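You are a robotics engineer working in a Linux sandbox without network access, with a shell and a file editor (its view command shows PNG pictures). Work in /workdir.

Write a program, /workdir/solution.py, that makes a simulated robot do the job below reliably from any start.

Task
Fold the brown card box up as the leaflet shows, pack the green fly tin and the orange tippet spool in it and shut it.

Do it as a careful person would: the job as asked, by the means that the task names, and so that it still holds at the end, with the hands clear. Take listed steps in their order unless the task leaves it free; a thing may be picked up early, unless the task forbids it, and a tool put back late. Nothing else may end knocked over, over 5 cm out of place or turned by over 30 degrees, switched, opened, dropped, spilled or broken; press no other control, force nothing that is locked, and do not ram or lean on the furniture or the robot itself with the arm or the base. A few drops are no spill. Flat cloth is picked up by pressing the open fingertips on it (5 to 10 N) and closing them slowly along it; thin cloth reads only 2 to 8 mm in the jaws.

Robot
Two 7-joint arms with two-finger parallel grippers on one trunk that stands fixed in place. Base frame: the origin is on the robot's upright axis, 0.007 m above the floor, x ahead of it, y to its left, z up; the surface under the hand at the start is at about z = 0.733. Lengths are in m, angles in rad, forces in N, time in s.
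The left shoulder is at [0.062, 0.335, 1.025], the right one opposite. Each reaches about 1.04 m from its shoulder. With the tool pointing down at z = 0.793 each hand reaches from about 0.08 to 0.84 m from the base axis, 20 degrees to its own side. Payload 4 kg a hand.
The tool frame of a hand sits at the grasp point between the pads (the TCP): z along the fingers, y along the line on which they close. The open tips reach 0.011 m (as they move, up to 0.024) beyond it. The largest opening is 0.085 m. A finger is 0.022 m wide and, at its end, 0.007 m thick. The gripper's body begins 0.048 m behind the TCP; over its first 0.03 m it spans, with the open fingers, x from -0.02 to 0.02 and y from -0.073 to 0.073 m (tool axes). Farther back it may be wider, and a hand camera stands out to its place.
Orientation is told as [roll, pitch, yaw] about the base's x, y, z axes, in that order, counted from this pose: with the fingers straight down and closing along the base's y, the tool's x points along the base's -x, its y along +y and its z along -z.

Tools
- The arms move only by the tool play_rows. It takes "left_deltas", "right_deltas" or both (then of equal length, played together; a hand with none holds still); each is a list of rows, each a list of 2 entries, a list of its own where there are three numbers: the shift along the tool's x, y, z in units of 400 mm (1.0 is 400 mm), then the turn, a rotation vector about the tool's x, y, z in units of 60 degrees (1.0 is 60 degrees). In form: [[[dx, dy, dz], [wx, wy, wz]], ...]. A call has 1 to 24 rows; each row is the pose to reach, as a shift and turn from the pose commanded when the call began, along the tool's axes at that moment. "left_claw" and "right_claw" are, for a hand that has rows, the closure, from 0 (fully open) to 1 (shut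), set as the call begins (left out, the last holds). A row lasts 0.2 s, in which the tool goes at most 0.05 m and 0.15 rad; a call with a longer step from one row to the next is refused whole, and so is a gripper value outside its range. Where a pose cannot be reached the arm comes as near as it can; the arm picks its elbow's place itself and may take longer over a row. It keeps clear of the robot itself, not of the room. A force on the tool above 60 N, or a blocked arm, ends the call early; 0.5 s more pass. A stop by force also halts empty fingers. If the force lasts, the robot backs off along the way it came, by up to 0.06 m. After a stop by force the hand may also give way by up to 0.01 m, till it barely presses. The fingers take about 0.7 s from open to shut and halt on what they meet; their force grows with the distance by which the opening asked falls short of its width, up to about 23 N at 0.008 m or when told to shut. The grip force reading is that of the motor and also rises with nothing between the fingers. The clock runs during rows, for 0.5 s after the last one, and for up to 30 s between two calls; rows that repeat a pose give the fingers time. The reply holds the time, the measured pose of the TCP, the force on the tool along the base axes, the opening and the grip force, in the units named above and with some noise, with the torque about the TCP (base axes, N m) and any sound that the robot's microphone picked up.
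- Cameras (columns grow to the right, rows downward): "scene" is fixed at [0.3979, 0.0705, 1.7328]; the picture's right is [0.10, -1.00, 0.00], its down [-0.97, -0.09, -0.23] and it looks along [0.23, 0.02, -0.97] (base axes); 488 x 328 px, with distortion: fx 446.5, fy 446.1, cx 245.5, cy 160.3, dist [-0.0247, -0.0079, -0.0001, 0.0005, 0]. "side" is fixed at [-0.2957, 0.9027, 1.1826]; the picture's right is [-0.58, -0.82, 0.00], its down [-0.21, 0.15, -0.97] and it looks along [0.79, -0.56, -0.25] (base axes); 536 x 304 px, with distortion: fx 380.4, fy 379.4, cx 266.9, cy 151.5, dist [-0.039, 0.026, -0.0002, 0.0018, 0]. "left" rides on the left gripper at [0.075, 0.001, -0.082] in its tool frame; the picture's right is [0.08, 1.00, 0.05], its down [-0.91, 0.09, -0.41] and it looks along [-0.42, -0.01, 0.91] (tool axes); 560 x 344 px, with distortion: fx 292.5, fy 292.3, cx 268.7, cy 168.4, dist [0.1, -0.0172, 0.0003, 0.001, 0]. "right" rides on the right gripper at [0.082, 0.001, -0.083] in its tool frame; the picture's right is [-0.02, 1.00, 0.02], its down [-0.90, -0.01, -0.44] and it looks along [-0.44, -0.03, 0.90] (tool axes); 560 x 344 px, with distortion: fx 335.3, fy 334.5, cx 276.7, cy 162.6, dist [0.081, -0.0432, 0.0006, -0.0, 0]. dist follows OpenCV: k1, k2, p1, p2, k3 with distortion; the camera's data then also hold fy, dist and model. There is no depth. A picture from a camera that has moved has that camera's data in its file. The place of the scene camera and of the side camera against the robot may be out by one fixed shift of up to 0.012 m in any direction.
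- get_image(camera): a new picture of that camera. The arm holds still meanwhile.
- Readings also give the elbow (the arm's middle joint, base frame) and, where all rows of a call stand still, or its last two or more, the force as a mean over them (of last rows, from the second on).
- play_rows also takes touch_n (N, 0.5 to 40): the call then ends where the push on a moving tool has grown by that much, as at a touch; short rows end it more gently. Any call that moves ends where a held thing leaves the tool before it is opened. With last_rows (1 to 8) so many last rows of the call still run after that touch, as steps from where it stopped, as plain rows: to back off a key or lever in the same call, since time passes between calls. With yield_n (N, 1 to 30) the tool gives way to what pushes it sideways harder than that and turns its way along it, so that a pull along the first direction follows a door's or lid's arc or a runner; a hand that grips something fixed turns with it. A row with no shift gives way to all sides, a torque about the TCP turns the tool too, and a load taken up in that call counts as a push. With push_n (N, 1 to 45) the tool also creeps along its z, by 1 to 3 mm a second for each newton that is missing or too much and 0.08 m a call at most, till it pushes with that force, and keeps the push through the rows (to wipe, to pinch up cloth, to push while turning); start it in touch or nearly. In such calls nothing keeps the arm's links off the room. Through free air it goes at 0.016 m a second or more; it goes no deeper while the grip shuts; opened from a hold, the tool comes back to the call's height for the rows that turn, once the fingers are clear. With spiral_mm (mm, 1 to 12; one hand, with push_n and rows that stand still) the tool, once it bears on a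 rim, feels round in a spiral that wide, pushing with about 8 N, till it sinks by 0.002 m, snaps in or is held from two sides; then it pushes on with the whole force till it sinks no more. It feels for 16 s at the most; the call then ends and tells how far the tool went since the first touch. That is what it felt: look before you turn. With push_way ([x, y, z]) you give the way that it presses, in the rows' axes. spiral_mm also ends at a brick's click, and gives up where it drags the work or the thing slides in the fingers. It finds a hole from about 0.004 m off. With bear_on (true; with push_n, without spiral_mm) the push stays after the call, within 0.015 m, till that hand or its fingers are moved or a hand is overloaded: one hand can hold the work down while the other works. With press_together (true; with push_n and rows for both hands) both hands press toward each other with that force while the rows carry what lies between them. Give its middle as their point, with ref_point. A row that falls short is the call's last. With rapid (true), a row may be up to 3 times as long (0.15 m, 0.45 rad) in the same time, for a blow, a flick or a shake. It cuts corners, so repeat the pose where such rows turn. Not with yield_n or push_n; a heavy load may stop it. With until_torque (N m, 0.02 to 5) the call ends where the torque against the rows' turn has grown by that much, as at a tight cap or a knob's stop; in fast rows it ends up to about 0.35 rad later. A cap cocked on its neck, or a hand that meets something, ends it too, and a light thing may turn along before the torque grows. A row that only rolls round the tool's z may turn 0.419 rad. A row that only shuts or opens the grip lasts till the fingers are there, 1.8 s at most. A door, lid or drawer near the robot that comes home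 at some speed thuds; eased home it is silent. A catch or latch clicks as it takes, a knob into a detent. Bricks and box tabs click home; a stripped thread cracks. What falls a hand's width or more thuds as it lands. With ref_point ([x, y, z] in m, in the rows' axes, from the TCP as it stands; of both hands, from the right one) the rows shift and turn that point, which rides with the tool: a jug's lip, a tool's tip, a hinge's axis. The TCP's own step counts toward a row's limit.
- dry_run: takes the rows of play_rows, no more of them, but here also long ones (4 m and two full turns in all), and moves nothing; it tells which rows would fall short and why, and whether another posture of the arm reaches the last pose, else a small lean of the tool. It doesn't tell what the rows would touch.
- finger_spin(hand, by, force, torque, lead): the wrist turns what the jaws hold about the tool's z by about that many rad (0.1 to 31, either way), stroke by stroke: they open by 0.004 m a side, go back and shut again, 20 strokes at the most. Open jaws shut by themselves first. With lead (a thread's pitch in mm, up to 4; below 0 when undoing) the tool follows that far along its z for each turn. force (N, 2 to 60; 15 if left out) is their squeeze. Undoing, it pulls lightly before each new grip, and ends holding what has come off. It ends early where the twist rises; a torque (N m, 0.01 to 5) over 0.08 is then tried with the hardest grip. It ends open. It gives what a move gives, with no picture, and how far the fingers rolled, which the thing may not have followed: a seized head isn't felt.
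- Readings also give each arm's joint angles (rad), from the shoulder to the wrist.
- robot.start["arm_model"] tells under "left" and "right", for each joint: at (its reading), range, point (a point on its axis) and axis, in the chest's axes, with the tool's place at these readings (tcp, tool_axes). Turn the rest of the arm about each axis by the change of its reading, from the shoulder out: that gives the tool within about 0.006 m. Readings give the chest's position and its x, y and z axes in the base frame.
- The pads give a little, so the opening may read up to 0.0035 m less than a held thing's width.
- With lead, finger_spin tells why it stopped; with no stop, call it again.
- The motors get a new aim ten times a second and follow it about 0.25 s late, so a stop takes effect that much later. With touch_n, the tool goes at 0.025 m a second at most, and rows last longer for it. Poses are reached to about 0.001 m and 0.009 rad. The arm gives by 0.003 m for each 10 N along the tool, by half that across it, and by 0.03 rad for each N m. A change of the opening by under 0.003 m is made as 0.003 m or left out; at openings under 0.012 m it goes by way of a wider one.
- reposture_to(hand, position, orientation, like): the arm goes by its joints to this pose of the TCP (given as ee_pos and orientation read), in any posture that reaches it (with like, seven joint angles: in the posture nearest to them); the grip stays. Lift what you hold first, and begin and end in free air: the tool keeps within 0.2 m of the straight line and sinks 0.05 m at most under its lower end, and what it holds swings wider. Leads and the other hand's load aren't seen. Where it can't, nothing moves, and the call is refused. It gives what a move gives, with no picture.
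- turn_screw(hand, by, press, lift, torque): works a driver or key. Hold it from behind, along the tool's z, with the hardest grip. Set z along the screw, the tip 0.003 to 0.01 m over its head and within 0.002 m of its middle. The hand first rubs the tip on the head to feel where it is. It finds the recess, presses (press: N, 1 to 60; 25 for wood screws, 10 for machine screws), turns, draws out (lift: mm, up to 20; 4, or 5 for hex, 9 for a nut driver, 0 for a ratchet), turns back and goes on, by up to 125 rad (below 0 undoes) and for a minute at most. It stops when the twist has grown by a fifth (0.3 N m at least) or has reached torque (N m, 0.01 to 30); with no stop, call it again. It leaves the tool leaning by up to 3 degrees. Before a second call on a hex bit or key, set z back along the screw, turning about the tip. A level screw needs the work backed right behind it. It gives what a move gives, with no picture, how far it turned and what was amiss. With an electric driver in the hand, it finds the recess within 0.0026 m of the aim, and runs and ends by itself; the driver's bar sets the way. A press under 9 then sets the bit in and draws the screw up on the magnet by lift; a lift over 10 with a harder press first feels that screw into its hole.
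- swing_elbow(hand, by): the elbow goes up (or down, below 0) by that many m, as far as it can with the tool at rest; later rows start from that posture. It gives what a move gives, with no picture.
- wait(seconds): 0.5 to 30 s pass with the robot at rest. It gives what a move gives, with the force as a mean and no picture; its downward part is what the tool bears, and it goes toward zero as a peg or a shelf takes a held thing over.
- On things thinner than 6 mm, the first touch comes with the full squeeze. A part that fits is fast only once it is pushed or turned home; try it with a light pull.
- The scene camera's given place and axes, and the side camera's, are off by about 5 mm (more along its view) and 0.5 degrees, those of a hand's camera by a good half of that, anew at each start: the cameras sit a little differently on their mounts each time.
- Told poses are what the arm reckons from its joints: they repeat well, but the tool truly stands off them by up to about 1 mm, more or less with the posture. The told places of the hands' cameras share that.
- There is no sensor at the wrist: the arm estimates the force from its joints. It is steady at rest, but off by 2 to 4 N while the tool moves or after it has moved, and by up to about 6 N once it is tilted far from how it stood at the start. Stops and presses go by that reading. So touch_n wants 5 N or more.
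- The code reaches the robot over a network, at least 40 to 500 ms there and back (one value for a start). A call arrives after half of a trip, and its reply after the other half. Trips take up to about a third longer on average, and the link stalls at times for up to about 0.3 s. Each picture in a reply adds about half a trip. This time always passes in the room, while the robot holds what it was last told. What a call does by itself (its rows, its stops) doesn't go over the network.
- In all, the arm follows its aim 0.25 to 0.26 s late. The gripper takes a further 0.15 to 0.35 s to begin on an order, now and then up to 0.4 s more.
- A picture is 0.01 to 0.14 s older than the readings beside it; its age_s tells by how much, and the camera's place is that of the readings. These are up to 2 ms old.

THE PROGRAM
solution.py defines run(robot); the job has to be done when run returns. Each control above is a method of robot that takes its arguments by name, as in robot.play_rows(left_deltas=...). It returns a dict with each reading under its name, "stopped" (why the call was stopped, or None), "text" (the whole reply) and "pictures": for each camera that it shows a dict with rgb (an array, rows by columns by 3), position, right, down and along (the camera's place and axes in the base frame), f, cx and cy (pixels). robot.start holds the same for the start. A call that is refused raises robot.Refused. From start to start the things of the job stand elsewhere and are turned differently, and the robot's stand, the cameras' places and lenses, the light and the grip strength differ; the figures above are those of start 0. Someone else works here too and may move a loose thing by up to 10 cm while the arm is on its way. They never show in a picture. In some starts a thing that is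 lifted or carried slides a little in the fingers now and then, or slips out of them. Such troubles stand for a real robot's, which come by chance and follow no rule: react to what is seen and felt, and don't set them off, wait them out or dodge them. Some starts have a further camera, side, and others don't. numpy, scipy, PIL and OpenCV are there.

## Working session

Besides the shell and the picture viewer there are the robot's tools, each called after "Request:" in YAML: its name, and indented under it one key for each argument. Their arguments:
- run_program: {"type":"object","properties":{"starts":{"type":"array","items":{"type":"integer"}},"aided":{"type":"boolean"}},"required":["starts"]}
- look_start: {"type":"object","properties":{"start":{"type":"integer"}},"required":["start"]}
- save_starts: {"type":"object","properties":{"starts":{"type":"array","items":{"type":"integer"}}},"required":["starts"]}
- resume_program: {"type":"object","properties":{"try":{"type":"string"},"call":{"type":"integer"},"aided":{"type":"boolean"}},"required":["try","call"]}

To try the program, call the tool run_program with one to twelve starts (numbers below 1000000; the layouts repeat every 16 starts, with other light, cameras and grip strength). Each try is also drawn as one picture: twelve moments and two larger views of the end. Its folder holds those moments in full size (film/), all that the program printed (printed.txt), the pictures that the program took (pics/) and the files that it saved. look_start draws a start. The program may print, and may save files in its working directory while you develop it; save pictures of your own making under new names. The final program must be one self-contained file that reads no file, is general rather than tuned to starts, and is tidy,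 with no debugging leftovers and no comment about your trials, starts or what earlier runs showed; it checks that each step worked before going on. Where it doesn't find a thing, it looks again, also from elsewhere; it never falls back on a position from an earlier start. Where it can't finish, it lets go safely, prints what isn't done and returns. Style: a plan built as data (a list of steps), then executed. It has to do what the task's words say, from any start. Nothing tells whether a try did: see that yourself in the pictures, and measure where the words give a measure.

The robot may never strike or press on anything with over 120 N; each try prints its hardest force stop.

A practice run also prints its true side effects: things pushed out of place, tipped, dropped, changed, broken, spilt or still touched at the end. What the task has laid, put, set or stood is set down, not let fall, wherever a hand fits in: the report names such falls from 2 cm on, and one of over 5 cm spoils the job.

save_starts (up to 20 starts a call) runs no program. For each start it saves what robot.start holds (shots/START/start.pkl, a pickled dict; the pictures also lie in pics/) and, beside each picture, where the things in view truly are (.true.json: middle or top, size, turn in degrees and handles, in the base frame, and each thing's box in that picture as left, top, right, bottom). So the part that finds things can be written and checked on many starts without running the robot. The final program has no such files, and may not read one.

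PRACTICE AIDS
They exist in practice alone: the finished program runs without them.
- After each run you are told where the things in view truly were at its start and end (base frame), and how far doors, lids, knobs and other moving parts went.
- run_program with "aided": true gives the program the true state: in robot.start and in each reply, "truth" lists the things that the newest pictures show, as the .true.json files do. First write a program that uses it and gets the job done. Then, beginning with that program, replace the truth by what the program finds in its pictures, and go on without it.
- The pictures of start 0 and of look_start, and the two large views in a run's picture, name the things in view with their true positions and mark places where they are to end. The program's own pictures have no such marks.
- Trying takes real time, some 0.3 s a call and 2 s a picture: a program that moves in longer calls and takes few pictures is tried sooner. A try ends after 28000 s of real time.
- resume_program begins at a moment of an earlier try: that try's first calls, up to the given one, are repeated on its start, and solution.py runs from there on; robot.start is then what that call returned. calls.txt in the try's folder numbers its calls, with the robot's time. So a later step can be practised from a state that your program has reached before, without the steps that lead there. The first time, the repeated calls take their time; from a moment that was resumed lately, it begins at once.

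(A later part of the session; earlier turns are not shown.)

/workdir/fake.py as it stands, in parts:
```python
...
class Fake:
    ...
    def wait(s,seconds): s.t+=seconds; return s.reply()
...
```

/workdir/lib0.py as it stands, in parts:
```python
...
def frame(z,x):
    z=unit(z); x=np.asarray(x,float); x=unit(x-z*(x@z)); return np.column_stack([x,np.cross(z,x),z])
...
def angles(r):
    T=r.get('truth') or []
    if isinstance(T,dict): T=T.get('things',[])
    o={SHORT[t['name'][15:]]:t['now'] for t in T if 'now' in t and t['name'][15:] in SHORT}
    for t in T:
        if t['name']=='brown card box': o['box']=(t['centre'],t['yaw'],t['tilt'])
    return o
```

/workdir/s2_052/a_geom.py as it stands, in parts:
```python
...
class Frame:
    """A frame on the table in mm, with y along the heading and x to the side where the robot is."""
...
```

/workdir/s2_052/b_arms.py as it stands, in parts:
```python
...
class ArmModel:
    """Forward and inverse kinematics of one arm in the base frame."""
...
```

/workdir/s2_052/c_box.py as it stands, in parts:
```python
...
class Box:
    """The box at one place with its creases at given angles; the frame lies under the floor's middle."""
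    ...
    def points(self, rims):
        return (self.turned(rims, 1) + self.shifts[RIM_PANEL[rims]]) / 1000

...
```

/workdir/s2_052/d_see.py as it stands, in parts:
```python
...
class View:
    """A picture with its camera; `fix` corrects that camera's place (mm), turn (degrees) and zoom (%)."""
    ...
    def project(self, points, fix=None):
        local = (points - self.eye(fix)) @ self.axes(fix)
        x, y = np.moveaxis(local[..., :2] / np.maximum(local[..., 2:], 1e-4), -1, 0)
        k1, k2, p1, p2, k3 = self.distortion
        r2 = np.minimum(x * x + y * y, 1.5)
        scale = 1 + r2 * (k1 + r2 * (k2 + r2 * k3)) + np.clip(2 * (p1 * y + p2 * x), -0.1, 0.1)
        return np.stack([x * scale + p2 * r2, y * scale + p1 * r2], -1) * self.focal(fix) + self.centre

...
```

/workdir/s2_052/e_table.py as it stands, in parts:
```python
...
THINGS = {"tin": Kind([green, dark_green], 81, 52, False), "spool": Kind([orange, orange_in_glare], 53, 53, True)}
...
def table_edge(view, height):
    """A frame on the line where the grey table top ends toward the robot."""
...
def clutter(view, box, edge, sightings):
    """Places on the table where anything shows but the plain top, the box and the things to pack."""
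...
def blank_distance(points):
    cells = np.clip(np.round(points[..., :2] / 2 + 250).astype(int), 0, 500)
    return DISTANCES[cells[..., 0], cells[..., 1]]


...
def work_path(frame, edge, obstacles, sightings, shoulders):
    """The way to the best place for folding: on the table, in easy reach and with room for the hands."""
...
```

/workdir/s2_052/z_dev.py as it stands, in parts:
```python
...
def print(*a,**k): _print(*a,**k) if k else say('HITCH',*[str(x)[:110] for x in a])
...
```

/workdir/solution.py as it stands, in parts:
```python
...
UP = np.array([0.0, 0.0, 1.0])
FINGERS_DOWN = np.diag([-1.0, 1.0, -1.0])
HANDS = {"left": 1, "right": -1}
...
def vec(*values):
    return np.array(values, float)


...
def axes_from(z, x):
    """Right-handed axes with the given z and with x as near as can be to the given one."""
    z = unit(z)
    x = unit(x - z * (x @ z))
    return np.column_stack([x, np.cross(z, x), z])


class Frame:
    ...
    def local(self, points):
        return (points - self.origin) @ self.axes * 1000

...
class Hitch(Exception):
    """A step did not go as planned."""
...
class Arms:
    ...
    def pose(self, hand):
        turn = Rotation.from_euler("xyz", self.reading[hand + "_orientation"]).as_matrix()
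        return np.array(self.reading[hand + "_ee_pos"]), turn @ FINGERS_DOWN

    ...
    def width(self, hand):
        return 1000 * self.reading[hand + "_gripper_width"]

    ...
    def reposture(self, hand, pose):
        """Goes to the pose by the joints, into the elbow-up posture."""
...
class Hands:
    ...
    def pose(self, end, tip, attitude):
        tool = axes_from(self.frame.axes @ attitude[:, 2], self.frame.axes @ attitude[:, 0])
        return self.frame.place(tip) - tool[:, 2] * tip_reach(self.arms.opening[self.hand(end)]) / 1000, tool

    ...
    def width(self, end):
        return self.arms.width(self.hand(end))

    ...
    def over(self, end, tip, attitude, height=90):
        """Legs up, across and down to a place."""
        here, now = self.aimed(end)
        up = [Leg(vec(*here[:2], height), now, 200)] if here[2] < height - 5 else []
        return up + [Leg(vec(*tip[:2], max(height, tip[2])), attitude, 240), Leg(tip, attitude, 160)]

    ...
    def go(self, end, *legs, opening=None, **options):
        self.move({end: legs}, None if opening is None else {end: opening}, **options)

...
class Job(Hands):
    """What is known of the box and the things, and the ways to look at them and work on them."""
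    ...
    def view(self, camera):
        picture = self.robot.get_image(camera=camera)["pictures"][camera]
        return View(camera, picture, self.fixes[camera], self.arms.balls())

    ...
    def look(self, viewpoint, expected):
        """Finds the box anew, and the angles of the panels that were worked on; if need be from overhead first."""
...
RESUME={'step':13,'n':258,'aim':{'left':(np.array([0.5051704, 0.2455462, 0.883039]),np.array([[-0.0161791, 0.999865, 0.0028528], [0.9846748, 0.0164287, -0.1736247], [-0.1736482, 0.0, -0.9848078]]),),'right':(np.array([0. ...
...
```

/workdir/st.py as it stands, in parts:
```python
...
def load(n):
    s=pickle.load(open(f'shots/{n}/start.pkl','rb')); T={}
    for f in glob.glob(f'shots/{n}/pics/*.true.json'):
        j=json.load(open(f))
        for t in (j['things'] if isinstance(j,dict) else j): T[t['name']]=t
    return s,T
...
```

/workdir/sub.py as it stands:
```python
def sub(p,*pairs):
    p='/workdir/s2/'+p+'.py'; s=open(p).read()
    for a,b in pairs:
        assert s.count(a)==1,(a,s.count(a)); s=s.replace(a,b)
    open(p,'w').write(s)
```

Request:
resume_program:
  try: "052_start36"
  call: 258
  aided: true

```text
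start 36: the program ran to its end; ended at 699 s after 109 calls; force stops 0; side effects: none; picture: runs/055_start36/film.png
truly, at the start (base frame, m): brown card box middle [0.522, 0.113, 0.74], turned 176.0 degrees; green fly tin middle [0.516, 0.496, 0.747], turned -11.0 degrees; brown card box inside top [0.522, 0.111, 0.742], turned 176.0 degrees; orange tippet spool middle [0.675, -0.141, 0.746], turned -40.0 degrees; brown card box lid middle [0.51, -0.065, 0.74], turned to -0.0 degrees (shut 90.0, open 0.0); brown card box inner wall middle [0.532, 0.266, 0.74], turned to -0.0 degrees (shut 90.0, open 0.0); brown card box lid flap middle [0.504, -0.146, 0.74], turned to -0.0 degrees (shut 90.0, open 0.0); brown card box left lid wing middle [0.616, -0.075, 0.74], turned to 0.0 degrees (shut 90.0, open 0.0); brown card box back wall middle [0.516, 0.022, 0.74], turned to -0.0 degrees (shut 90.0, open 0.0); brown card box wall top middle [0.53, 0.235, 0.74], turned to -0.0 degrees (shut 90.0, open 0.0); brown card box right lid wing middle [0.403, -0.06, 0.74], turned to 0.0 degrees (shut 90.0, open 0.0); brown card box left back ear middle [0.634, 0.015, 0.74], turned to 0.0 degrees (shut 90.0, open 0.0); brown card box front wall middle [0.528, 0.205, 0.74], turned to -0.0 degrees (shut 90.0, open 0.0); brown card box right front ear middle [0.409, 0.211, 0.74], turned to -0.0 degrees (shut 90.0, open 0.0); brown card box right back ear middle [0.397, 0.031, 0.74], turned to 0.0 degrees (shut 90.0, open 0.0); brown card box left side middle [0.641, 0.105, 0.74], turned to -0.0 degrees (shut 90.0, open 0.0)
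truly, at the end (base frame, m): brown card box middle [0.51, 0.135, 0.74], turned -177.0 degrees; green fly tin middle [0.529, 0.167, 0.777], turned 93.0 degrees; brown card box inside top [0.51, 0.133, 0.742], turned -177.0 degrees; orange tippet spool middle [0.675, -0.141, 0.746], turned -40.0 degrees; brown card box wall top middle [0.507, 0.196, 0.795], turned to 93.8 degrees (shut 90.0, open 0.0); brown card box lid flap middle [0.519, -0.058, 0.876], turned to 55.8 degrees (shut 90.0, open 0.0); brown card box inner wall middle [0.508, 0.192, 0.768], turned to 85.5 degrees (shut 90.0, open 0.0); brown card box front wall middle [0.507, 0.199, 0.768], turned to 89.5 degrees (shut 90.0, open 0.0); brown card box right back ear middle [0.451, 0.071, 0.768], turned to 88.7 degrees (shut 90.0, open 0.0); brown card box left back ear middle [0.575, 0.077, 0.768], turned to 88.5 degrees (shut 90.0, open 0.0); brown card box back wall middle [0.514, 0.05, 0.758], turned to 40.6 degrees (shut 90.0, open 0.0); brown card box left side middle [0.602, 0.139, 0.768], turned to 90.0 degrees (shut 90.0, open 0.0); brown card box right side middle [0.419, 0.131, 0.768], turned to 89.7 degrees (shut 90.0, open 0.0); brown card box left front ear middle [0.569, 0.199, 0.768], turned to 89.6 degrees (shut 90.0, open 0.0); brown card box right front ear middle [0.445, 0.193, 0.768], turned to 89.6 degrees (shut 90.0, open 0.0); brown card box lid middle [0.517, -0.016, 0.815], turned to 0.0 degrees (shut 90.0, open 0.0)
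truly, parts that move: brown card box lid turns from 90 (shut) to 0 (open) degrees: -0 at the start, -0.2 to 8 on the way, 0 at the end; brown card box inner wall turns from 90 (shut) to 0 (open) degrees: -0 at the start, -0 to 109.2 on the way, 85.5 at the end; brown card box lid flap turns from 90 (shut) to 0 (open) degrees: -0 at the start, -0 to 101.6 on the way, 55.8 at the end; brown card box left lid wing turns from 90 (shut) to 0 (open) degrees: 0 at the start, 0 to 162.1 on the way, 96.4 at the end; brown card box back wall turns from 90 (shut) to 0 (open) degrees: -0 at the start, -0.1 to 88.7 on the way, 40.6 at the end; brown card box wall top turns from 90 (shut) to 0 (open) degrees: -0 at the start, -0.1 to 97.2 on the way, 93.8 at the end; brown card box right lid wing turns from 90 (shut) to 0 (open) degrees: 0 at the start, 0 to 160.8 on the way, 92.7 at the end; brown card box left back ear turns from 90 (shut) to 0 (open) degrees: 0 at the start, -27.9 to 149.8 on the way, 88.5 at the end
```

```bash
cd /workdir && cp final_054.py solution.py; cut -c1-130 runs/055_start36/printed.txt | head -32; cut -c1-150 runs/055_start36/log.txt | sed -n 20,62p
```

```text
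#277 509s clear_view: F[47.7 -338.6 275.6]f[0 2 0] 
#278 513s clear_view: B[71.3 615.9 275.9]f[-1 1 2] 
HITCH find scene tin None
#280 526s overviews: F[3.5 -99.5 275.6]f[-2 -0 2] 
   found tin left [-17 -352 78 48] [-19 -356 79 49]
HITCH find left tin [0.515 0.493 0.739]
#282 529s pick: B[-0.1 280.3 200.4]f[-2 2 -1] 
#283 533s pick: F[-17.1 -352.6 60.4]f[-2 3 0]w85 
   found tin left [-20 -353 74 48] [-19 -356 79 49]
HITCH find left tin [0.517 0.494 0.739]
#285 535s pick: F[-19.5 -353.6 32.3]f[0 2 2]w85 
#286 536s pick: F[-19.8 -353.3 12.7]f[0 1 3]w85 
#287 538s pick: F[-19.8 -353.5 0.1]f[1 1 3]w49 
#288 540s pick: F[-19.9 -353.7 12.2]f[0 2 -0]w49 tin[-20 -356 18]t0 
#289 544s pack: F[-23.8 -68.4 84.6]f[-0 2 0]w49 tin[-24 -70 90]t0  left hand out of reach, approached as far as the arm can: row 15 (row 15: joint 6, 
HITCH tin packed: out of reach
#290 546s let_go: F[-23.8 -68.2 61.2]f[-0 2 2]w49 tin[-24 -70 66]t0 stopped in row 7 (left hand): the force on the tool changed by as much as was aske
#291 548s let_go: F[-23.5 -69.0 63.7]f[-0 2 2]w61 tin[13 -127 12]t174 
#292 549s let_go: F[-23.2 -69.1 73.4]f[0 1 -1]w61 B[0.2 280.5 210.3]f[-1 2 -1] tin[10 -124 8]t180 
#293 550s stand_back: F[-22.3 -70.4 100.4]f[-1 1 -0] B[-0.5 243.0 209.4]f[1 1 -1]  left hand out of reach, approached as far as the arm can: row 2 (ro
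#294 551s stand_back: F[-21.1 -71.7 100.9]f[-1 1 -1] B[0.6 205.1 207.1]f[-1 2 -1]  left hand out of reach, approached as far as the arm can: row 1 (ro
HITCH tin packed: out of reach
#295 563s clear_view: F[106.7 -390.3 275.5]f[0 1 -0] 
#296 567s clear_view: B[133.6 664.7 276.4]f[-3 1 -1] 
HITCH find scene tin None
#298 580s overviews: F[1.5 -179.9 275.1]f[-1 1 0] 
   found tin left [11 -121 78 51] [10 -124 79 49]
HITCH find left tin [0.492 0.26  0.739]
#300 583s pick: B[0.0 279.8 199.3]f[-0 1 1] 
#301 587s pick: F[12.1 -120.5 59.1]f[-1 1 2]w85 
   found tin left [11 -121 76 49] [10 -124 79 49]
HITCH find left tin [0.493 0.261 0.739]
#303 588s pick: F[10.7 -120.8 31.3]f[-3 2 3]w85 
#304 590s pick: F[10.5 -121.4 11.8]f[-1 3 2]w85 
#305 592s pick: F[10.6 -121.5 -1.3]f[-2 3 2]w49 
#306 593s pick: F[11.0 -121.6 11.5]f[-2 4 -1]w49 tin[11 -124 18]t180 
#307 596s pack: F[-13.7 -32.6 85.0]f[0 1 1]w49 tin[-14 -36 91]t180  left hand out of reach, approached as far as the arm can: row 10 (row 10: joint 6,
HITCH tin packed: out of reach
#308 598s let_go: F[-13.5 -33.8 58.7]f[-0 1 -0]w49 BW=41 tin[-14 -37 65]t176 stopped in row 8 (left hand): the force on the tool changed by as much as
#309 600s let_go: F[-13.5 -33.7 61.3]f[-0 0 0]w61 tin[-18 -32 40]t125 
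#310 601s let_go: F[-13.4 -33.5 71.9]f[0 1 -0]w61 B[-0.0 280.6 210.3]f[-2 1 -1] 
#311 603s stand_back: F[-12.3 -37.6 101.2]f[0 1 2] B[0.4 242.9 208.4]f[-2 2 0]  left hand out of reach, approached as far as the arm can: row 2 (row 2
#312 604s stand_back: F[-11.4 -39.5 102.1]f[-0 1 1] B[-0.0 205.1 208.0]f[-0 -1 0]  left hand out of reach, approached as far as the arm can: row 1 (ro
```

```bash
cd /workdir && grep -h -B1 -A2 "left the tool" runs/04[789]_*/log.txt | grep -v HITCH | cut -c1-130 | head -12; python3 - <<'E'
from sub import sub
sub('g_job',
('''        for hand, side in HANDS.items():
            place = vec(0.5, side * (0.24 + 0.08 * self.attempt), self.frame.origin[2] + 0.3)
            self.arms.reposture(hand, (place, FINGERS_DOWN))
            yield self.view(hand)
''','''        for aside, (hand, side) in product((0.55, 0.32), HANDS.items()):
            place = vec(0.55, side * (aside - 0.04 * self.attempt), self.frame.origin[2] + 0.3)
            self.arms.reposture(hand, (place, axes_from(vec(0, 0.15 * side, -1), vec(0, side, 0))))
            yield self.view(hand)
'''),
('''self.held = self.width(end), (end, name)
''','''self.held = self.width(end), (end, name, middle, attitude)
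'''),
('''        """Puts down what a hand holds, frees the card and takes the load off both hands."""
        if self.held:
            end, name = self.held
            self.held = self.seen[name] = None
            if self.width(end) > 10:
                with suppress(Hitch):
''','''        """Puts back what a hand holds, frees the card and takes the load off both hands."""
        if self.held:
            end, name, middle, attitude = self.held
            self.held = self.seen[name] = None
            if self.width(end) > 10:
                with suppress(Hitch):
                    self.go(end, *self.over(end, middle + 25 * UP, attitude, self.travel_height()))
                with suppress(Hitch):
'''),
('''        travel = 200 if self.angles["back wall"] > 10 else 110
''','''        travel = self.travel_height()
'''),
('''    def pick(self, name):
''','''    def travel_height(self):
        return 200 if self.angles["back wall"] > 10 else 110

    def pick(self, name):
'''))
E
./B 052_start36 13 >/dev/null; cat >> solution.py <<'E'

RESUME['job']['seen']={'tin':None,'spool':None}
_ft=find_thing
def find_thing(view,name,level):
    return None if view.camera=='scene' else _ft(view,name,level)
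_sd=Job.set_down; _once=[]
def set_down(self,end,name,level):
    if name not in _once:
        _once.append(name); raise Hitch('forced')
    return _sd(self,end,name,level)
Job.set_down=set_down
E
python3 -m py_compile solution.py
```

```text
#325 578s pick: F[-82.1 -282.8 11.8]f[0 0 -1]w48 tin[-83 -283 17]t0 
#326 580s pack: F[-60.0 -188.1 85.2]f[1 -1 -0]w22 tin[-65 -225 7]t0 stopped in row 8 (left hand): the held thing left the tool; th
#327 584s let_go: F[-59.8 -188.1 1.8]f[1 -0 4] 
#328 586s let_go: F[-59.8 -188.3 -0.7]f[-0 -0 1]w12 tin[-66 -232 7]t0 
--
#350 620s pick: F[-65.0 -233.0 12.9]f[0 -0 -1]w48 tin[-66 -233 18]t0 
#351 621s pack: F[-56.7 -202.8 76.7]f[2 1 -1]w6 tin[-62 -221 7]t0 stopped in row 5 (left hand): the held thing left the tool; the 
#352 623s let_go: F[-56.2 -203.7 85.5]f[1 -1 -0] B[-0.1 280.9 209.9]f[-1 2 0] 
#353 626s stand_back: F[0.3 -100.8 120.1]f[-0 0 1] B[-0.4 130.1 205.1]f[-0 2 0] == 13 back wall up (call 258)
```

Request:
resume_program:
  try: "052_start36"
  call: 258
  aided: true

```text
start 36: the program ran to its end; ended at 749 s after 159 calls; force stops 0; side effects: none; picture: runs/056_start36/film.png
truly, at the start (base frame, m): brown card box middle [0.522, 0.113, 0.74], turned 176.0 degrees; green fly tin middle [0.516, 0.496, 0.747], turned -11.0 degrees; brown card box inside top [0.522, 0.111, 0.742], turned 176.0 degrees; orange tippet spool middle [0.675, -0.141, 0.746], turned -40.0 degrees; brown card box lid middle [0.51, -0.065, 0.74], turned to -0.0 degrees (shut 90.0, open 0.0); brown card box inner wall middle [0.532, 0.266, 0.74], turned to -0.0 degrees (shut 90.0, open 0.0); brown card box lid flap middle [0.504, -0.146, 0.74], turned to -0.0 degrees (shut 90.0, open 0.0); brown card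 box left lid wing middle [0.616, -0.075, 0.74], turned to 0.0 degrees (shut 90.0, open 0.0); brown card box back wall middle [0.516, 0.022, 0.74], turned to -0.0 degrees (shut 90.0, open 0.0); brown card box wall top middle [0.53, 0.235, 0.74], turned to -0.0 degrees (shut 90.0, open 0.0); brown card box right lid wing middle [0.403, -0.06, 0.74], turned to 0.0 degrees (shut 90.0, open 0.0); brown card box left back ear middle [0.634, 0.015, 0.74], turned to 0.0 degrees (shut 90.0, open 0.0); brown card box front wall middle [0.528, 0.205, 0.74], turned to -0.0 degrees (shut 90.0, open 0.0); brown card box right front ear middle [0.409, 0.211, 0.74], turned to -0.0 degrees (shut 90.0, open 0.0); brown card box right back ear middle [0.397, 0.031, 0.74], turned to 0.0 degrees (shut 90.0, open 0.0); brown card box left side middle [0.641, 0.105, 0.74], turned to -0.0 degrees (shut 90.0, open 0.0)
truly, at the end (base frame, m): brown card box middle [0.508, 0.142, 0.74], turned -179.0 degrees; green fly tin middle [0.554, 0.141, 0.75], turned -87.0 degrees; brown card box inside top [0.508, 0.14, 0.742], turned -179.0 degrees; orange tippet spool middle [0.48, 0.14, 0.749], turned 0.0 degrees; brown card box wall top middle [0.506, 0.203, 0.795], turned to 93.9 degrees (shut 90.0, open 0.0); brown card box front wall middle [0.506, 0.206, 0.768], turned to 89.5 degrees (shut 90.0, open 0.0); brown card box lid flap middle [0.506, 0.195, 0.774], turned to 88.2 degrees (shut 90.0, open 0.0); brown card box back wall middle [0.509, 0.077, 0.768], turned to 87.7 degrees (shut 90.0, open 0.0); brown card box inner wall middle [0.506, 0.199, 0.768], turned to 85.3 degrees (shut 90.0, open 0.0); brown card box right back ear middle [0.447, 0.08, 0.768], turned to 89.5 degrees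 (shut 90.0, open 0.0); brown card box lid middle [0.508, 0.135, 0.796], turned to 91.4 degrees (shut 90.0, open 0.0); brown card box left back ear middle [0.571, 0.082, 0.768], turned to 89.5 degrees (shut 90.0, open 0.0); brown card box left lid wing middle [0.593, 0.14, 0.776], turned to 95.6 degrees (shut 90.0, open 0.0); brown card box right lid wing middle [0.422, 0.136, 0.776], turned to 92.8 degrees (shut 90.0, open 0.0); brown card box right side middle [0.416, 0.14, 0.768], turned to 89.7 degrees (shut 90.0, open 0.0); brown card box left side middle [0.599, 0.144, 0.768], turned to 90.0 degrees (shut 90.0, open 0.0)
truly, parts that move: brown card box lid turns from 90 (shut) to 0 (open) degrees: -0 at the start, -0.2 to 91.4 on the way, 91.4 at the end; brown card box inner wall turns from 90 (shut) to 0 (open) degrees: -0 at the start, -0 to 85.3 on the way, 85.3 at the end; brown card box lid flap turns from 90 (shut) to 0 (open) degrees: -0 at the start, -0 to 112.6 on the way, 88.2 at the end; brown card box left lid wing turns from 90 (shut) to 0 (open) degrees: 0 at the start, 0 to 96.6 on the way, 95.6 at the end; brown card box back wall turns from 90 (shut) to 0 (open) degrees: -0 at the start, -0 to 90.5 on the way, 87.7 at the end; brown card box wall top turns from 90 (shut) to 0 (open) degrees: -0 at the start, -0 to 94 on the way, 93.9 at the end; brown card box right lid wing turns from 90 (shut) to 0 (open) degrees: 0 at the start, 0 to 95.9 on the way, 92.8 at the end; brown card box left back ear turns from 90 (shut) to 0 (open) degrees: 0 at the start, 0 to 90 on the way, 89.5 at the end
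```

```bash
cd /workdir && python3 - <<'E'
from sub import sub
sub('g_job',
('''            self.held = self.seen[name] = None
''','''            self.held = self.seen[name] = None
            self.arms.wait(1)
'''),
('''        x, y, _ = self.frame.local(self.seen["tin"].middle)
        upright''','''        if not self.seen["tin"]:
            raise Hitch("the tin is not in sight")
        x, y, _ = self.frame.local(self.seen["tin"].middle)
        upright'''))
E
./B; python3 fake.py 0 | tail -1; ./F; cp solution.py final_057.py; diff final_054.py solution.py
```

```text
-- 0 t=612 calls=315
unused ['across', 'at_wing', 'carried', 'cost', 'draw', 'flaws', 'leg', 'merit', 'misses', 'path_cost', 'place_cost', 'pushing', 'room', 'run', 'spanning', 'unpack', 'views_from']
947,949c947,949
<         for hand, side in HANDS.items():
<             place = vec(0.5, side * (0.24 + 0.08 * self.attempt), self.frame.origin[2] + 0.3)
<             self.arms.reposture(hand, (place, FINGERS_DOWN))
---
>         for aside, (hand, side) in product((0.55, 0.32), HANDS.items()):
>             place = vec(0.55, side * (aside - 0.04 * self.attempt), self.frame.origin[2] + 0.3)
>             self.arms.reposture(hand, (place, axes_from(vec(0, 0.15 * side, -1), vec(0, side, 0))))
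1290a1291,1293
>     def travel_height(self):
>         return 200 if self.angles["back wall"] > 10 else 110
> 
1298c1301
<         travel = 200 if self.angles["back wall"] > 10 else 110
---
>         travel = self.travel_height()
1317c1320
<         self.arms.opening[self.hand(end)], self.held = self.width(end), (end, name)
---
>         self.arms.opening[self.hand(end)], self.held = self.width(end), (end, name, middle, attitude)
1348a1352,1353
>         if not self.seen["tin"]:
>             raise Hitch("the tin is not in sight")
1398c1403
<         """Puts down what a hand holds, frees the card and takes the load off both hands."""
---
>         """Puts back what a hand holds, frees the card and takes the load off both hands."""
1400c1405
<             end, name = self.held
---
>             end, name, middle, attitude = self.held
1401a1407
>             self.arms.wait(1)
1402a1409,1410
>                 with suppress(Hitch):
>                     self.go(end, *self.over(end, middle + 25 * UP, attitude, self.travel_height()))
```

Request:
run_program:
  starts: [42,23]

```text
start 42: the program ran to its end; ended at 634 s after 365 calls; force stops 0; side effects: none; picture: runs/057_start42/film.png
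truly, at the start (base frame, m): brown card box middle [0.519, 0.074, 0.735], turned 176.0 degrees; green fly tin middle [0.593, 0.405, 0.741], turned -45.0 degrees; brown card box inside top [0.519, 0.072, 0.736], turned 176.0 degrees; orange tippet spool middle [0.659, -0.314, 0.741], turned -74.0 degrees; brown card box right lid wing middle [0.399, -0.099, 0.735], turned to 0.0 degrees (shut 90.0, open 0.0); brown card box lid middle [0.506, -0.104, 0.735], turned to -0.0 degrees (shut 90.0, open 0.0); brown card box lid flap middle [0.5, -0.185, 0.735], turned to -0.0 degrees (shut 90.0, open 0.0); brown card box back wall middle [0.512, -0.017, 0.735], turned to -0.0 degrees (shut 90.0, open 0.0); brown card box right back ear middle [0.394, -0.007, 0.735], turned to 0.0 degrees (shut 90.0, open 0.0); brown card box inner wall middle [0.53, 0.227, 0.735], turned to -0.0 degrees (shut 90.0, open 0.0); brown card box wall top middle [0.528, 0.197, 0.735], turned to -0.0 degrees (shut 90.0, open 0.0); brown card box front wall middle [0.525, 0.166, 0.735], turned to -0.0 degrees (shut 90.0, open 0.0); brown card box right front ear middle [0.407, 0.173, 0.735], turned to -0.0 degrees (shut 90.0, open 0.0); brown card box left lid wing middle [0.613, -0.114, 0.735], turned to 0.0 degrees (shut 90.0, open 0.0); brown card box right side middle [0.4, 0.083, 0.735], turned to -0.0 degrees (shut 90.0, open 0.0); brown card box left back ear middle [0.631, -0.024, 0.735], turned to 0.0 degrees (shut 90.0, open 0.0)
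truly, at the end (base frame, m): brown card box middle [0.514, 0.026, 0.735], turned -170.0 degrees; green fly tin middle [0.559, 0.031, 0.744], turned -79.0 degrees; brown card box inside top [0.514, 0.024, 0.736], turned -170.0 degrees; orange tippet spool middle [0.486, 0.019, 0.744], turned -73.0 degrees; brown card box wall top middle [0.503, 0.086, 0.79], turned to 93.9 degrees (shut 90.0, open 0.0); brown card box front wall middle [0.503, 0.089, 0.762], turned to 89.5 degrees (shut 90.0, open 0.0); brown card box lid flap middle [0.505, 0.078, 0.767], turned to 87.8 degrees (shut 90.0, open 0.0); brown card box back wall middle [0.525, -0.038, 0.762], turned to 87.7 degrees (shut 90.0, open 0.0); brown card box inner wall middle [0.504, 0.082, 0.762], turned to 85.3 degrees (shut 90.0, open 0.0); brown card box right front ear middle [0.442, 0.075, 0.762], turned to 89.6 degrees (shut 90.0, open 0.0); brown card box left front ear middle [0.564, 0.096, 0.762], turned to 89.6 degrees (shut 90.0, open 0.0); brown card box right back ear middle [0.463, -0.045, 0.762], turned to 89.5 degrees (shut 90.0, open 0.0); brown card box lid middle [0.515, 0.019, 0.79], turned to 92.0 degrees (shut 90.0, open 0.0); brown card box left back ear middle [0.585, -0.024, 0.762], turned to 89.5 degrees (shut 90.0, open 0.0); brown card box right lid wing middle [0.43, 0.007, 0.77], turned to 93.3 degrees (shut 90.0, open 0.0); brown card box left lid wing middle [0.599, 0.036, 0.77], turned to 93.7 degrees (shut 90.0, open 0.0)
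truly, parts that move: brown card box right lid wing turns from 90 (shut) to 0 (open) degrees: 0 at the start, 0 to 160.7 on the way, 93.3 at the end; brown card box lid turns from 90 (shut) to 0 (open) degrees: -0 at the start, -0.1 to 92 on the way, 92 at the end; brown card box lid flap turns from 90 (shut) to 0 (open) degrees: -0 at the start, -0 to 114.4 on the way, 87.8 at the end; brown card box back wall turns from 90 (shut) to 0 (open) degrees: -0 at the start, -0.1 to 90.5 on the way, 87.7 at the end; brown card box right back ear turns from 90 (shut) to 0 (open) degrees: 0 at the start, -27.9 to 151.1 on the way, 89.5 at the end; brown card box inner wall turns from 90 (shut) to 0 (open) degrees: -0 at the start, -0 to 109.4 on the way, 85.3 at the end; brown card box wall top turns from 90 (shut) to 0 (open) degrees: -0 at the start, -0.1 to 97.4 on the way, 93.9 at the end; brown card box front wall turns from 90 (shut) to 0 (open) degrees: -0 at the start, -0 to 91.9 on the way, 89.5 at the end
The box is folded, packed and shut.

start 23: the program ran to its end; ended at 658 s after 368 calls; force stops 0; side effects: none; picture: runs/057_start23/film.png
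truly, at the start (base frame, m): brown card box middle [0.586, 0.046, 0.742], turned 174.0 degrees; green fly tin middle [0.646, 0.337, 0.748], turned -15.0 degrees; brown card box inside top [0.586, 0.044, 0.743], turned 174.0 degrees; orange tippet spool middle [0.69, -0.264, 0.748], turned -111.0 degrees; brown card box inner wall middle [0.603, 0.198, 0.742], turned to -0.0 degrees (shut 90.0, open 0.0); brown card box lid middle [0.566, -0.131, 0.742], turned to -0.0 degrees (shut 90.0, open 0.0); brown card box lid flap middle [0.557, -0.213, 0.742], turned to -0.0 degrees (shut 90.0, open 0.0); brown card box right lid wing middle [0.46, -0.122, 0.742], turned to 0.0 degrees (shut 90.0, open 0.0); brown card box wall top middle [0.6, 0.168, 0.742], turned to -0.0 degrees (shut 90.0, open 0.0); brown card box back wall middle [0.576, -0.046, 0.742], turned to -0.0 degrees (shut 90.0, open 0.0); brown card box right front ear middle [0.478, 0.148, 0.742], turned to -0.0 degrees (shut 90.0, open 0.0); brown card box front wall middle [0.597, 0.137, 0.742], turned to -0.0 degrees (shut 90.0, open 0.0); brown card box right back ear middle [0.458, -0.031, 0.742], turned to 0.0 degrees (shut 90.0, open 0.0); brown card box left lid wing middle [0.673, -0.146, 0.742], turned to 0.0 degrees (shut 90.0, open 0.0); brown card box left back ear middle [0.694, -0.057, 0.742], turned to 0.0 degrees (shut 90.0, open 0.0); brown card box right side middle [0.468, 0.059, 0.742], turned to -0.0 degrees (shut 90.0, open 0.0)
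truly, at the end (base frame, m): brown card box middle [0.513, -0.002, 0.742], turned -179.0 degrees; green fly tin middle [0.646, 0.337, 0.748], turned -15.0 degrees; brown card box inside top [0.513, -0.004, 0.743], turned -179.0 degrees; orange tippet spool middle [0.69, -0.264, 0.748], turned -111.0 degrees; brown card box wall top middle [0.512, 0.059, 0.796], turned to 93.9 degrees (shut 90.0, open 0.0); brown card box front wall middle [0.512, 0.062, 0.769], turned to 89.5 degrees (shut 90.0, open 0.0); brown card box inner wall middle [0.512, 0.055, 0.769], turned to 85.4 degrees (shut 90.0, open 0.0); brown card box right front ear middle [0.45, 0.058, 0.769], turned to 89.6 degrees (shut 90.0, open 0.0); brown card box left front ear middle [0.574, 0.06, 0.769], turned to 89.6 degrees (shut 90.0, open 0.0); brown card box right side middle [0.421, -0.004, 0.769], turned to 89.8 degrees (shut 90.0, open 0.0); brown card box left side middle [0.604, -0.001, 0.769], turned to 89.8 degrees (shut 90.0, open 0.0); brown card box right back ear middle [0.451, -0.064, 0.769], turned to 89.6 degrees (shut 90.0, open 0.0); brown card box left back ear middle [0.576, -0.063, 0.769], turned to 88.3 degrees (shut 90.0, open 0.0); brown card box left lid wing middle [0.601, -0.182, 0.762], turned to 95.6 degrees (shut 90.0, open 0.0); brown card box back wall middle [0.514, -0.094, 0.742], turned to 0.0 degrees (shut 90.0, open 0.0); brown card box lid middle [0.515, -0.181, 0.742], turned to -0.0 degrees (shut 90.0, open 0.0)
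truly, parts that move: brown card box inner wall turns from 90 (shut) to 0 (open) degrees: -0 at the start, -0 to 108.6 on the way, 85.4 at the end; brown card box lid turns from 90 (shut) to 0 (open) degrees: -0 at the start, -0.1 to 0.1 on the way, -0 at the end; brown card box lid flap turns from 90 (shut) to 0 (open) degrees: -0 at the start, -0 to 101.9 on the way, 55.2 at the end; brown card box right lid wing turns from 90 (shut) to 0 (open) degrees: 0 at the start, 0 to 0.1 on the way, 0.1 at the end; brown card box wall top turns from 90 (shut) to 0 (open) degrees: -0 at the start, -1.6 to 97 on the way, 93.9 at the end; brown card box back wall turns from 90 (shut) to 0 (open) degrees: -0 at the start, -0.1 to 0.1 on the way, 0 at the end; brown card box right front ear turns from 90 (shut) to 0 (open) degrees: -0 at the start, -27.9 to 151.6 on the way, 89.6 at the end; brown card box front wall turns from 90 (shut) to 0 (open) degrees: -0 at the start, -0 to 91.8 on the way, 89.5 at the end
back wall up: the card is not between the fingers
back wall up: the card is not between the fingers
back wall up: the card is not between the fingers
back wall up: the card is not between the fingers
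back wall up: the card is not between the fingers
Not done: back wall up, tin packed, tin moved up, spool packed, lid shut
```

```bash
cd /workdir && ls runs/057_start23/pics/*.png | xargs -n1 basename | tr '\n' ' '; echo; grep -E "^==|seen" runs/04[89]_start23/log.txt | cut -c1-150 | sed -n '1,8p'
```

```text
000_left.png 000_right.png 000_scene.png 000_side.png 005_scene.png 007_left.png 008_right.png 011_left.png 012_right.png 014_left.png 015_right.png 027_left.png 028_right.png 062_left.png 063_right.png 099_left.png 100_right.png 116_left.png 117_right.png 132_left.png 133_right.png 148_left.png 149_right.png 164_left.png 165_right.png 195_left.png 196_right.png 233_left.png 234_right.png 256_left.png 257_right.png 279_left.png 280_right.png 303_left.png 304_right.png 327_left.png 328_right.png 350_left.png 351_right.png 371_left.png 372_right.png 380_left.png 381_right.png 388_left.png 389_right.png 397_left.png 398_right.png 405_left.png 406_right.png 413_left.png 414_right.png 
== 0 blank found (call 0)
   seen-true [0.7 -0.1 0.7 -0.1]
== 1 blank laid ready (call 15)
   seen-true [0.7 0.2 0.7 -0.0]
== 2 near side up (call 22)
   seen-true [0.8 -0.5 0.7 -0.2]
   seen-true [1.0 -0.4 0.7 -0.1]
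   seen-true [1.2 -0.2 0.7 -0.1]
```

```bash
cd /workdir && python3 - <<'E'
import cv2, numpy as np
N=['028_right','100_right','234_right','280_right','304_right','328_right','350_left','351_right','372_right']
T=[]
for n in N:
    t=cv2.resize(cv2.imread(f'runs/057_start23/pics/{n}.png'),(440,272)); cv2.putText(t,n,(4,16),0,0.55,(0,0,255),2); T.append(t)
cv2.imwrite('v/f23.png',np.vstack([np.hstack(T[i:i+3]) for i in (0,3,6)]))
E
```

```text
(no output)
```

View /workdir/v/f23.png

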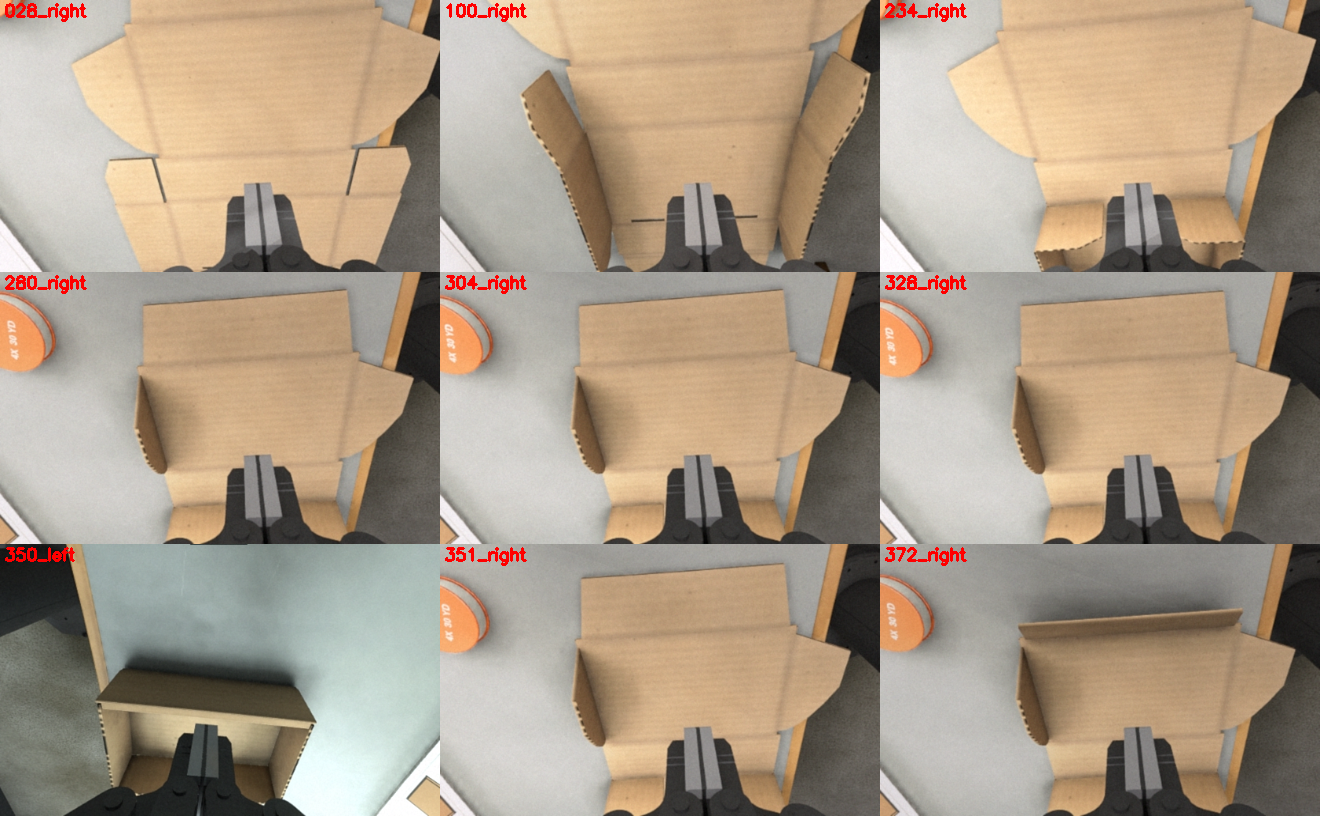

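```bash
cd /workdir && cat > rp.py <<'E'
"""replay the survey of a final-build run from its pictures: python3 rp.py rundir refdir(with state.txt)"""
import sys, json, glob, numpy as np, cv2
src=''.join(open(f).read() for f in sorted(glob.glob('s2/[a-y]_*.py'))); exec(src)
def pic(p):
    d=json.load(open(p[:-4]+'.json')); d['rgb']=cv2.imread(p)[...,::-1]; return d
def state(ref,step):
    return eval([l for l in open(f'runs/{ref}/state.txt') if l.startswith("{'step':%d,"%step)][0])
E
python3 - <<'E'
exec(open('rp.py').read())
ref=[d for d in ('048_start23','049_start23') if glob.glob('runs/'+d)][0]
s=state(ref,2); j=s['job']; print(ref,j.keys())
for k in ('edge','work_place'): print(k,j[k].origin.round(3),j[k].heading)
print(len(j['obstacles']), j['fixes']['scene'].round(2), {k:v and v.middle.round(3) for k,v in j['seen'].items()})
print(json.load(open('runs/057_start23/pics/005_scene.json')).keys())
s1=state(ref,1)['job']
v=View('scene',pic('runs/057_start23/pics/005_scene.png'),s1['fixes']['scene'],np.array([[0,0,-5,0.01]]))
e=table_edge(v,s1['frame'].origin[2]); print('edge now',e.origin.round(3),e.heading)
for nm,f in (('ref',j['work_place']),('failed',Frame(vec(0.513,-0.002,0.74),-89))):
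    print(nm,'overhang',e.local(f.place([(145, -60, 0), (145, 60, 0), (135, 230, 0)]))[:,0].round(0),'room',blank_distance(f.local(np.array(j['obstacles']))).min())
E
```

```text
048_start23 dict_keys(['frame', 'held_at', 'fixes', 'angles', 'seen', 'edge', 'obstacles', 'work_place', 'attempt', 'surveyed', 'placed', 'held'])
edge [0.409 0.    0.741] 92.0
work_place [0.547 0.055 0.741] 269.0
1891 [ 8.47  3.71 -3.44 -0.09  0.65 -0.26 -0.33] {'tin': array([0.646, 0.335, 0.741]), 'spool': array([ 0.685, -0.263,  0.741])}
dict_keys(['position', 'right', 'down', 'along', 'f', 'cx', 'cy', 'fy', 'dist', 'model', 'age_s'])
edge now [0.409 0.    0.741] 92.0
ref overhang [2. 8. 7.] room 73.575195
failed overhang [40. 42. 35.] room 114.0
```

View /workdir/runs/057_start23/pics/005_scene.png

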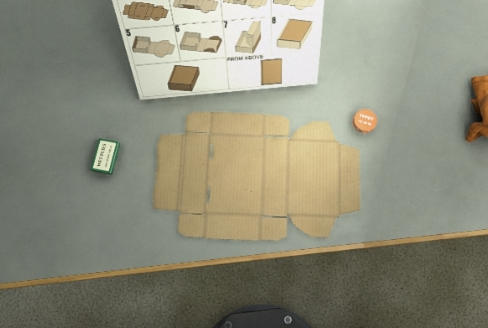

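```bash
cd /workdir && python3 - <<'E'
exec(open('rp.py').read())
st=state('048_start23',1); s1=st['job']
sh={h:ArmModel(st['start'],h).points[1] for h in HANDS}
rng=np.random.default_rng(0)
P=pic('runs/057_start23/pics/005_scene.png')
im=cv2.resize(P['rgb'][...,::-1].copy(),None,fx=2,fy=2)
for k in range(8):
    fix=s1['fixes']['scene']+(k>0)*rng.normal(size=7)*[1,1,1,.03,.03,.03,.2]
    v=View('scene',P,fix,np.array([[0,0,-5,0.01]]))
    f=s1['frame']; h=f.origin[2]
    e=table_edge(v,h); S=[find_thing(v,n,h) for n in THINGS]
    ob=clutter(v,Box(f,{}),e,[s for s in S if s])
    p=work_path(f,e,ob,[s for s in S if s],sh)
    near=ob[blank_distance(f.local(ob))<30]
    print([s is not None for s in S],len(ob),p[-1].origin.round(3),p[-1].heading,e.heading,len(near))
    for q in v.project(ob): cv2.circle(im,(int(2*q[0]),int(2*q[1])),1,(0,0,255),-1)
cv2.imwrite('v/c23.png',im[:560])
E
```

```text
[True, True] 1888 [0.547 0.055 0.741] 269.0 92.0 4
[True, True] 1889 [0.539 0.04  0.741] 272.0 92.0 2
[True, True] 1887 [0.516 0.008 0.741] 274.5 91.5 4
[True, True] 1871 [0.545 0.039 0.741] 271.5 91.5 1
[True, True] 1898 [0.519 0.009 0.741] 272.0 92.0 6
[True, True] 1880 [0.547 0.055 0.741] 269.0 92.0 2
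[True, True] 1856 [0.548 0.04  0.741] 269.0 92.0 8
[True, True] 1885 [0.539 0.04  0.741] 272.0 92.0 6
```

View /workdir/v/c23.png

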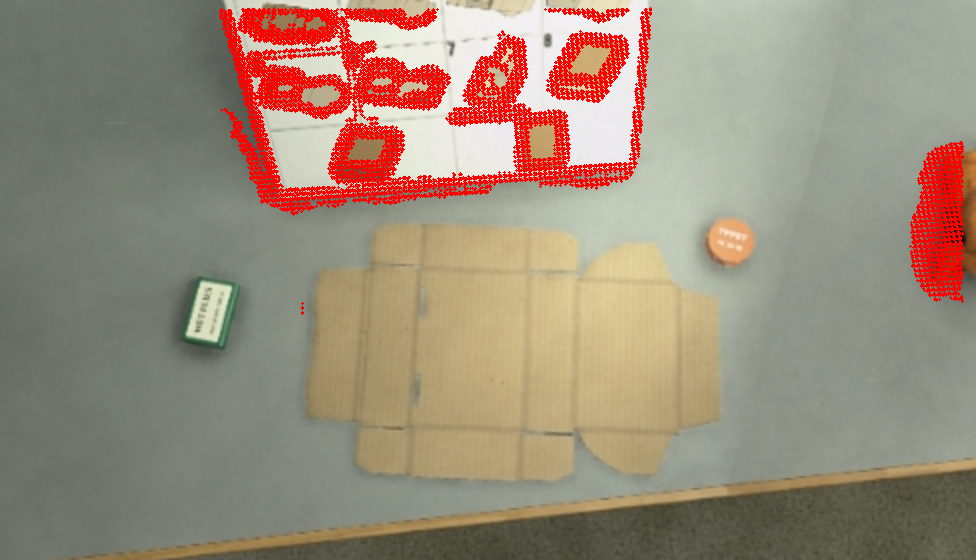

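```bash
cd /workdir
head -c 300 runs/057_start23/calls.txt; echo; grep -n -i "get_image" runs/057_start23/calls.txt | sed -n '26,31p' | cut -c1-80
python3 - <<'E'
import re
exec(open('rp.py').read())
l=[l for l in open('runs/048_start23/state.txt') if l.startswith("{'step':11,")][0]
open('/tmp/res11.txt','w').write(l)
E
LAST=11 ./B 048_start23 11 >/dev/null; sed -n 117,130p s2/z_dev.py | cut -c1-200
```

```text
1 11.9 s reposture_to
2 23.1 s reposture_to
3 23.2 s get_image
4 26.4 s play_rows
5 26.6 s get_image
6 26.7 s get_image
7 28.4 s play_rows
8 28.5 s get_image
9 28.6 s get_image
10 30.7 s play_rows
11 30.8 s get_image
12 31.0 s get_image
13 34.1 s play_rows
14 35.1 s play_rows
15 36.5 s play_rows
16 
219:219 376.2 s get_image
220:220 376.4 s get_image
241:241 415.1 s get_image
242:242 415.3 s get_image
263:263 461.9 s get_image
264:264 462.1 s get_image
def run(robot):
    first=0
    if RESUME: robot.start.update(RESUME['start']); DEV.n=RESUME['n']; first=RESUME['step']
    robot=Spy(robot); j=DEV.job=Job(robot)
    if RESUME: j.__dict__.update(RESUME['job']); j.arms.aim=RESUME['aim']; j.arms.opening=RESUME['opening']
    try:
        for i,step in list(enumerate(PLAN))[first:LAST]:
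            DEV.step=step.goal; say(f'== {i} {step.goal} (call {DEV.n})')
            with open('state.txt','a') as f: print(plain(dict(step=i,n=DEV.n,aim=j.arms.aim,opening=j.arms.opening,job={k:v for k,v in j.__dict__.items() if k not in ('arms','robot')},start={k:robot.s
            if not carry_out(j,step): say('FAILED',step.goal); break
        else: say('DONE')
    except Hitch as e: say('HITCH',e)
    except Exception: say('CRASH',traceback.format_exc()[-900:])
    say('real',round(time.time()-DEV.t0))== 11 near wing up (call 260)
```

```bash
cd /workdir && LAST=12 ./B 048_start23 11 >/dev/null 2>&1; cat >> solution.py <<'E'

RESUME['n']=220
RESUME['job']['frame']=RESUME['job']['work_place']=Frame(vec(0.513,-0.002,RESUME['job']['frame'].origin[2]),271)
ATTEMPTS=(0,)
_co=carry_out
def carry_out(j,step):
    j.arms.aim={h:j.arms.pose(h) for h in HANDS}; j.arms.adrift=set(HANDS); j.look('lid',{})
    return _co(j,step)
E
python3 -m py_compile solution.py
```

```text
(no output)
```

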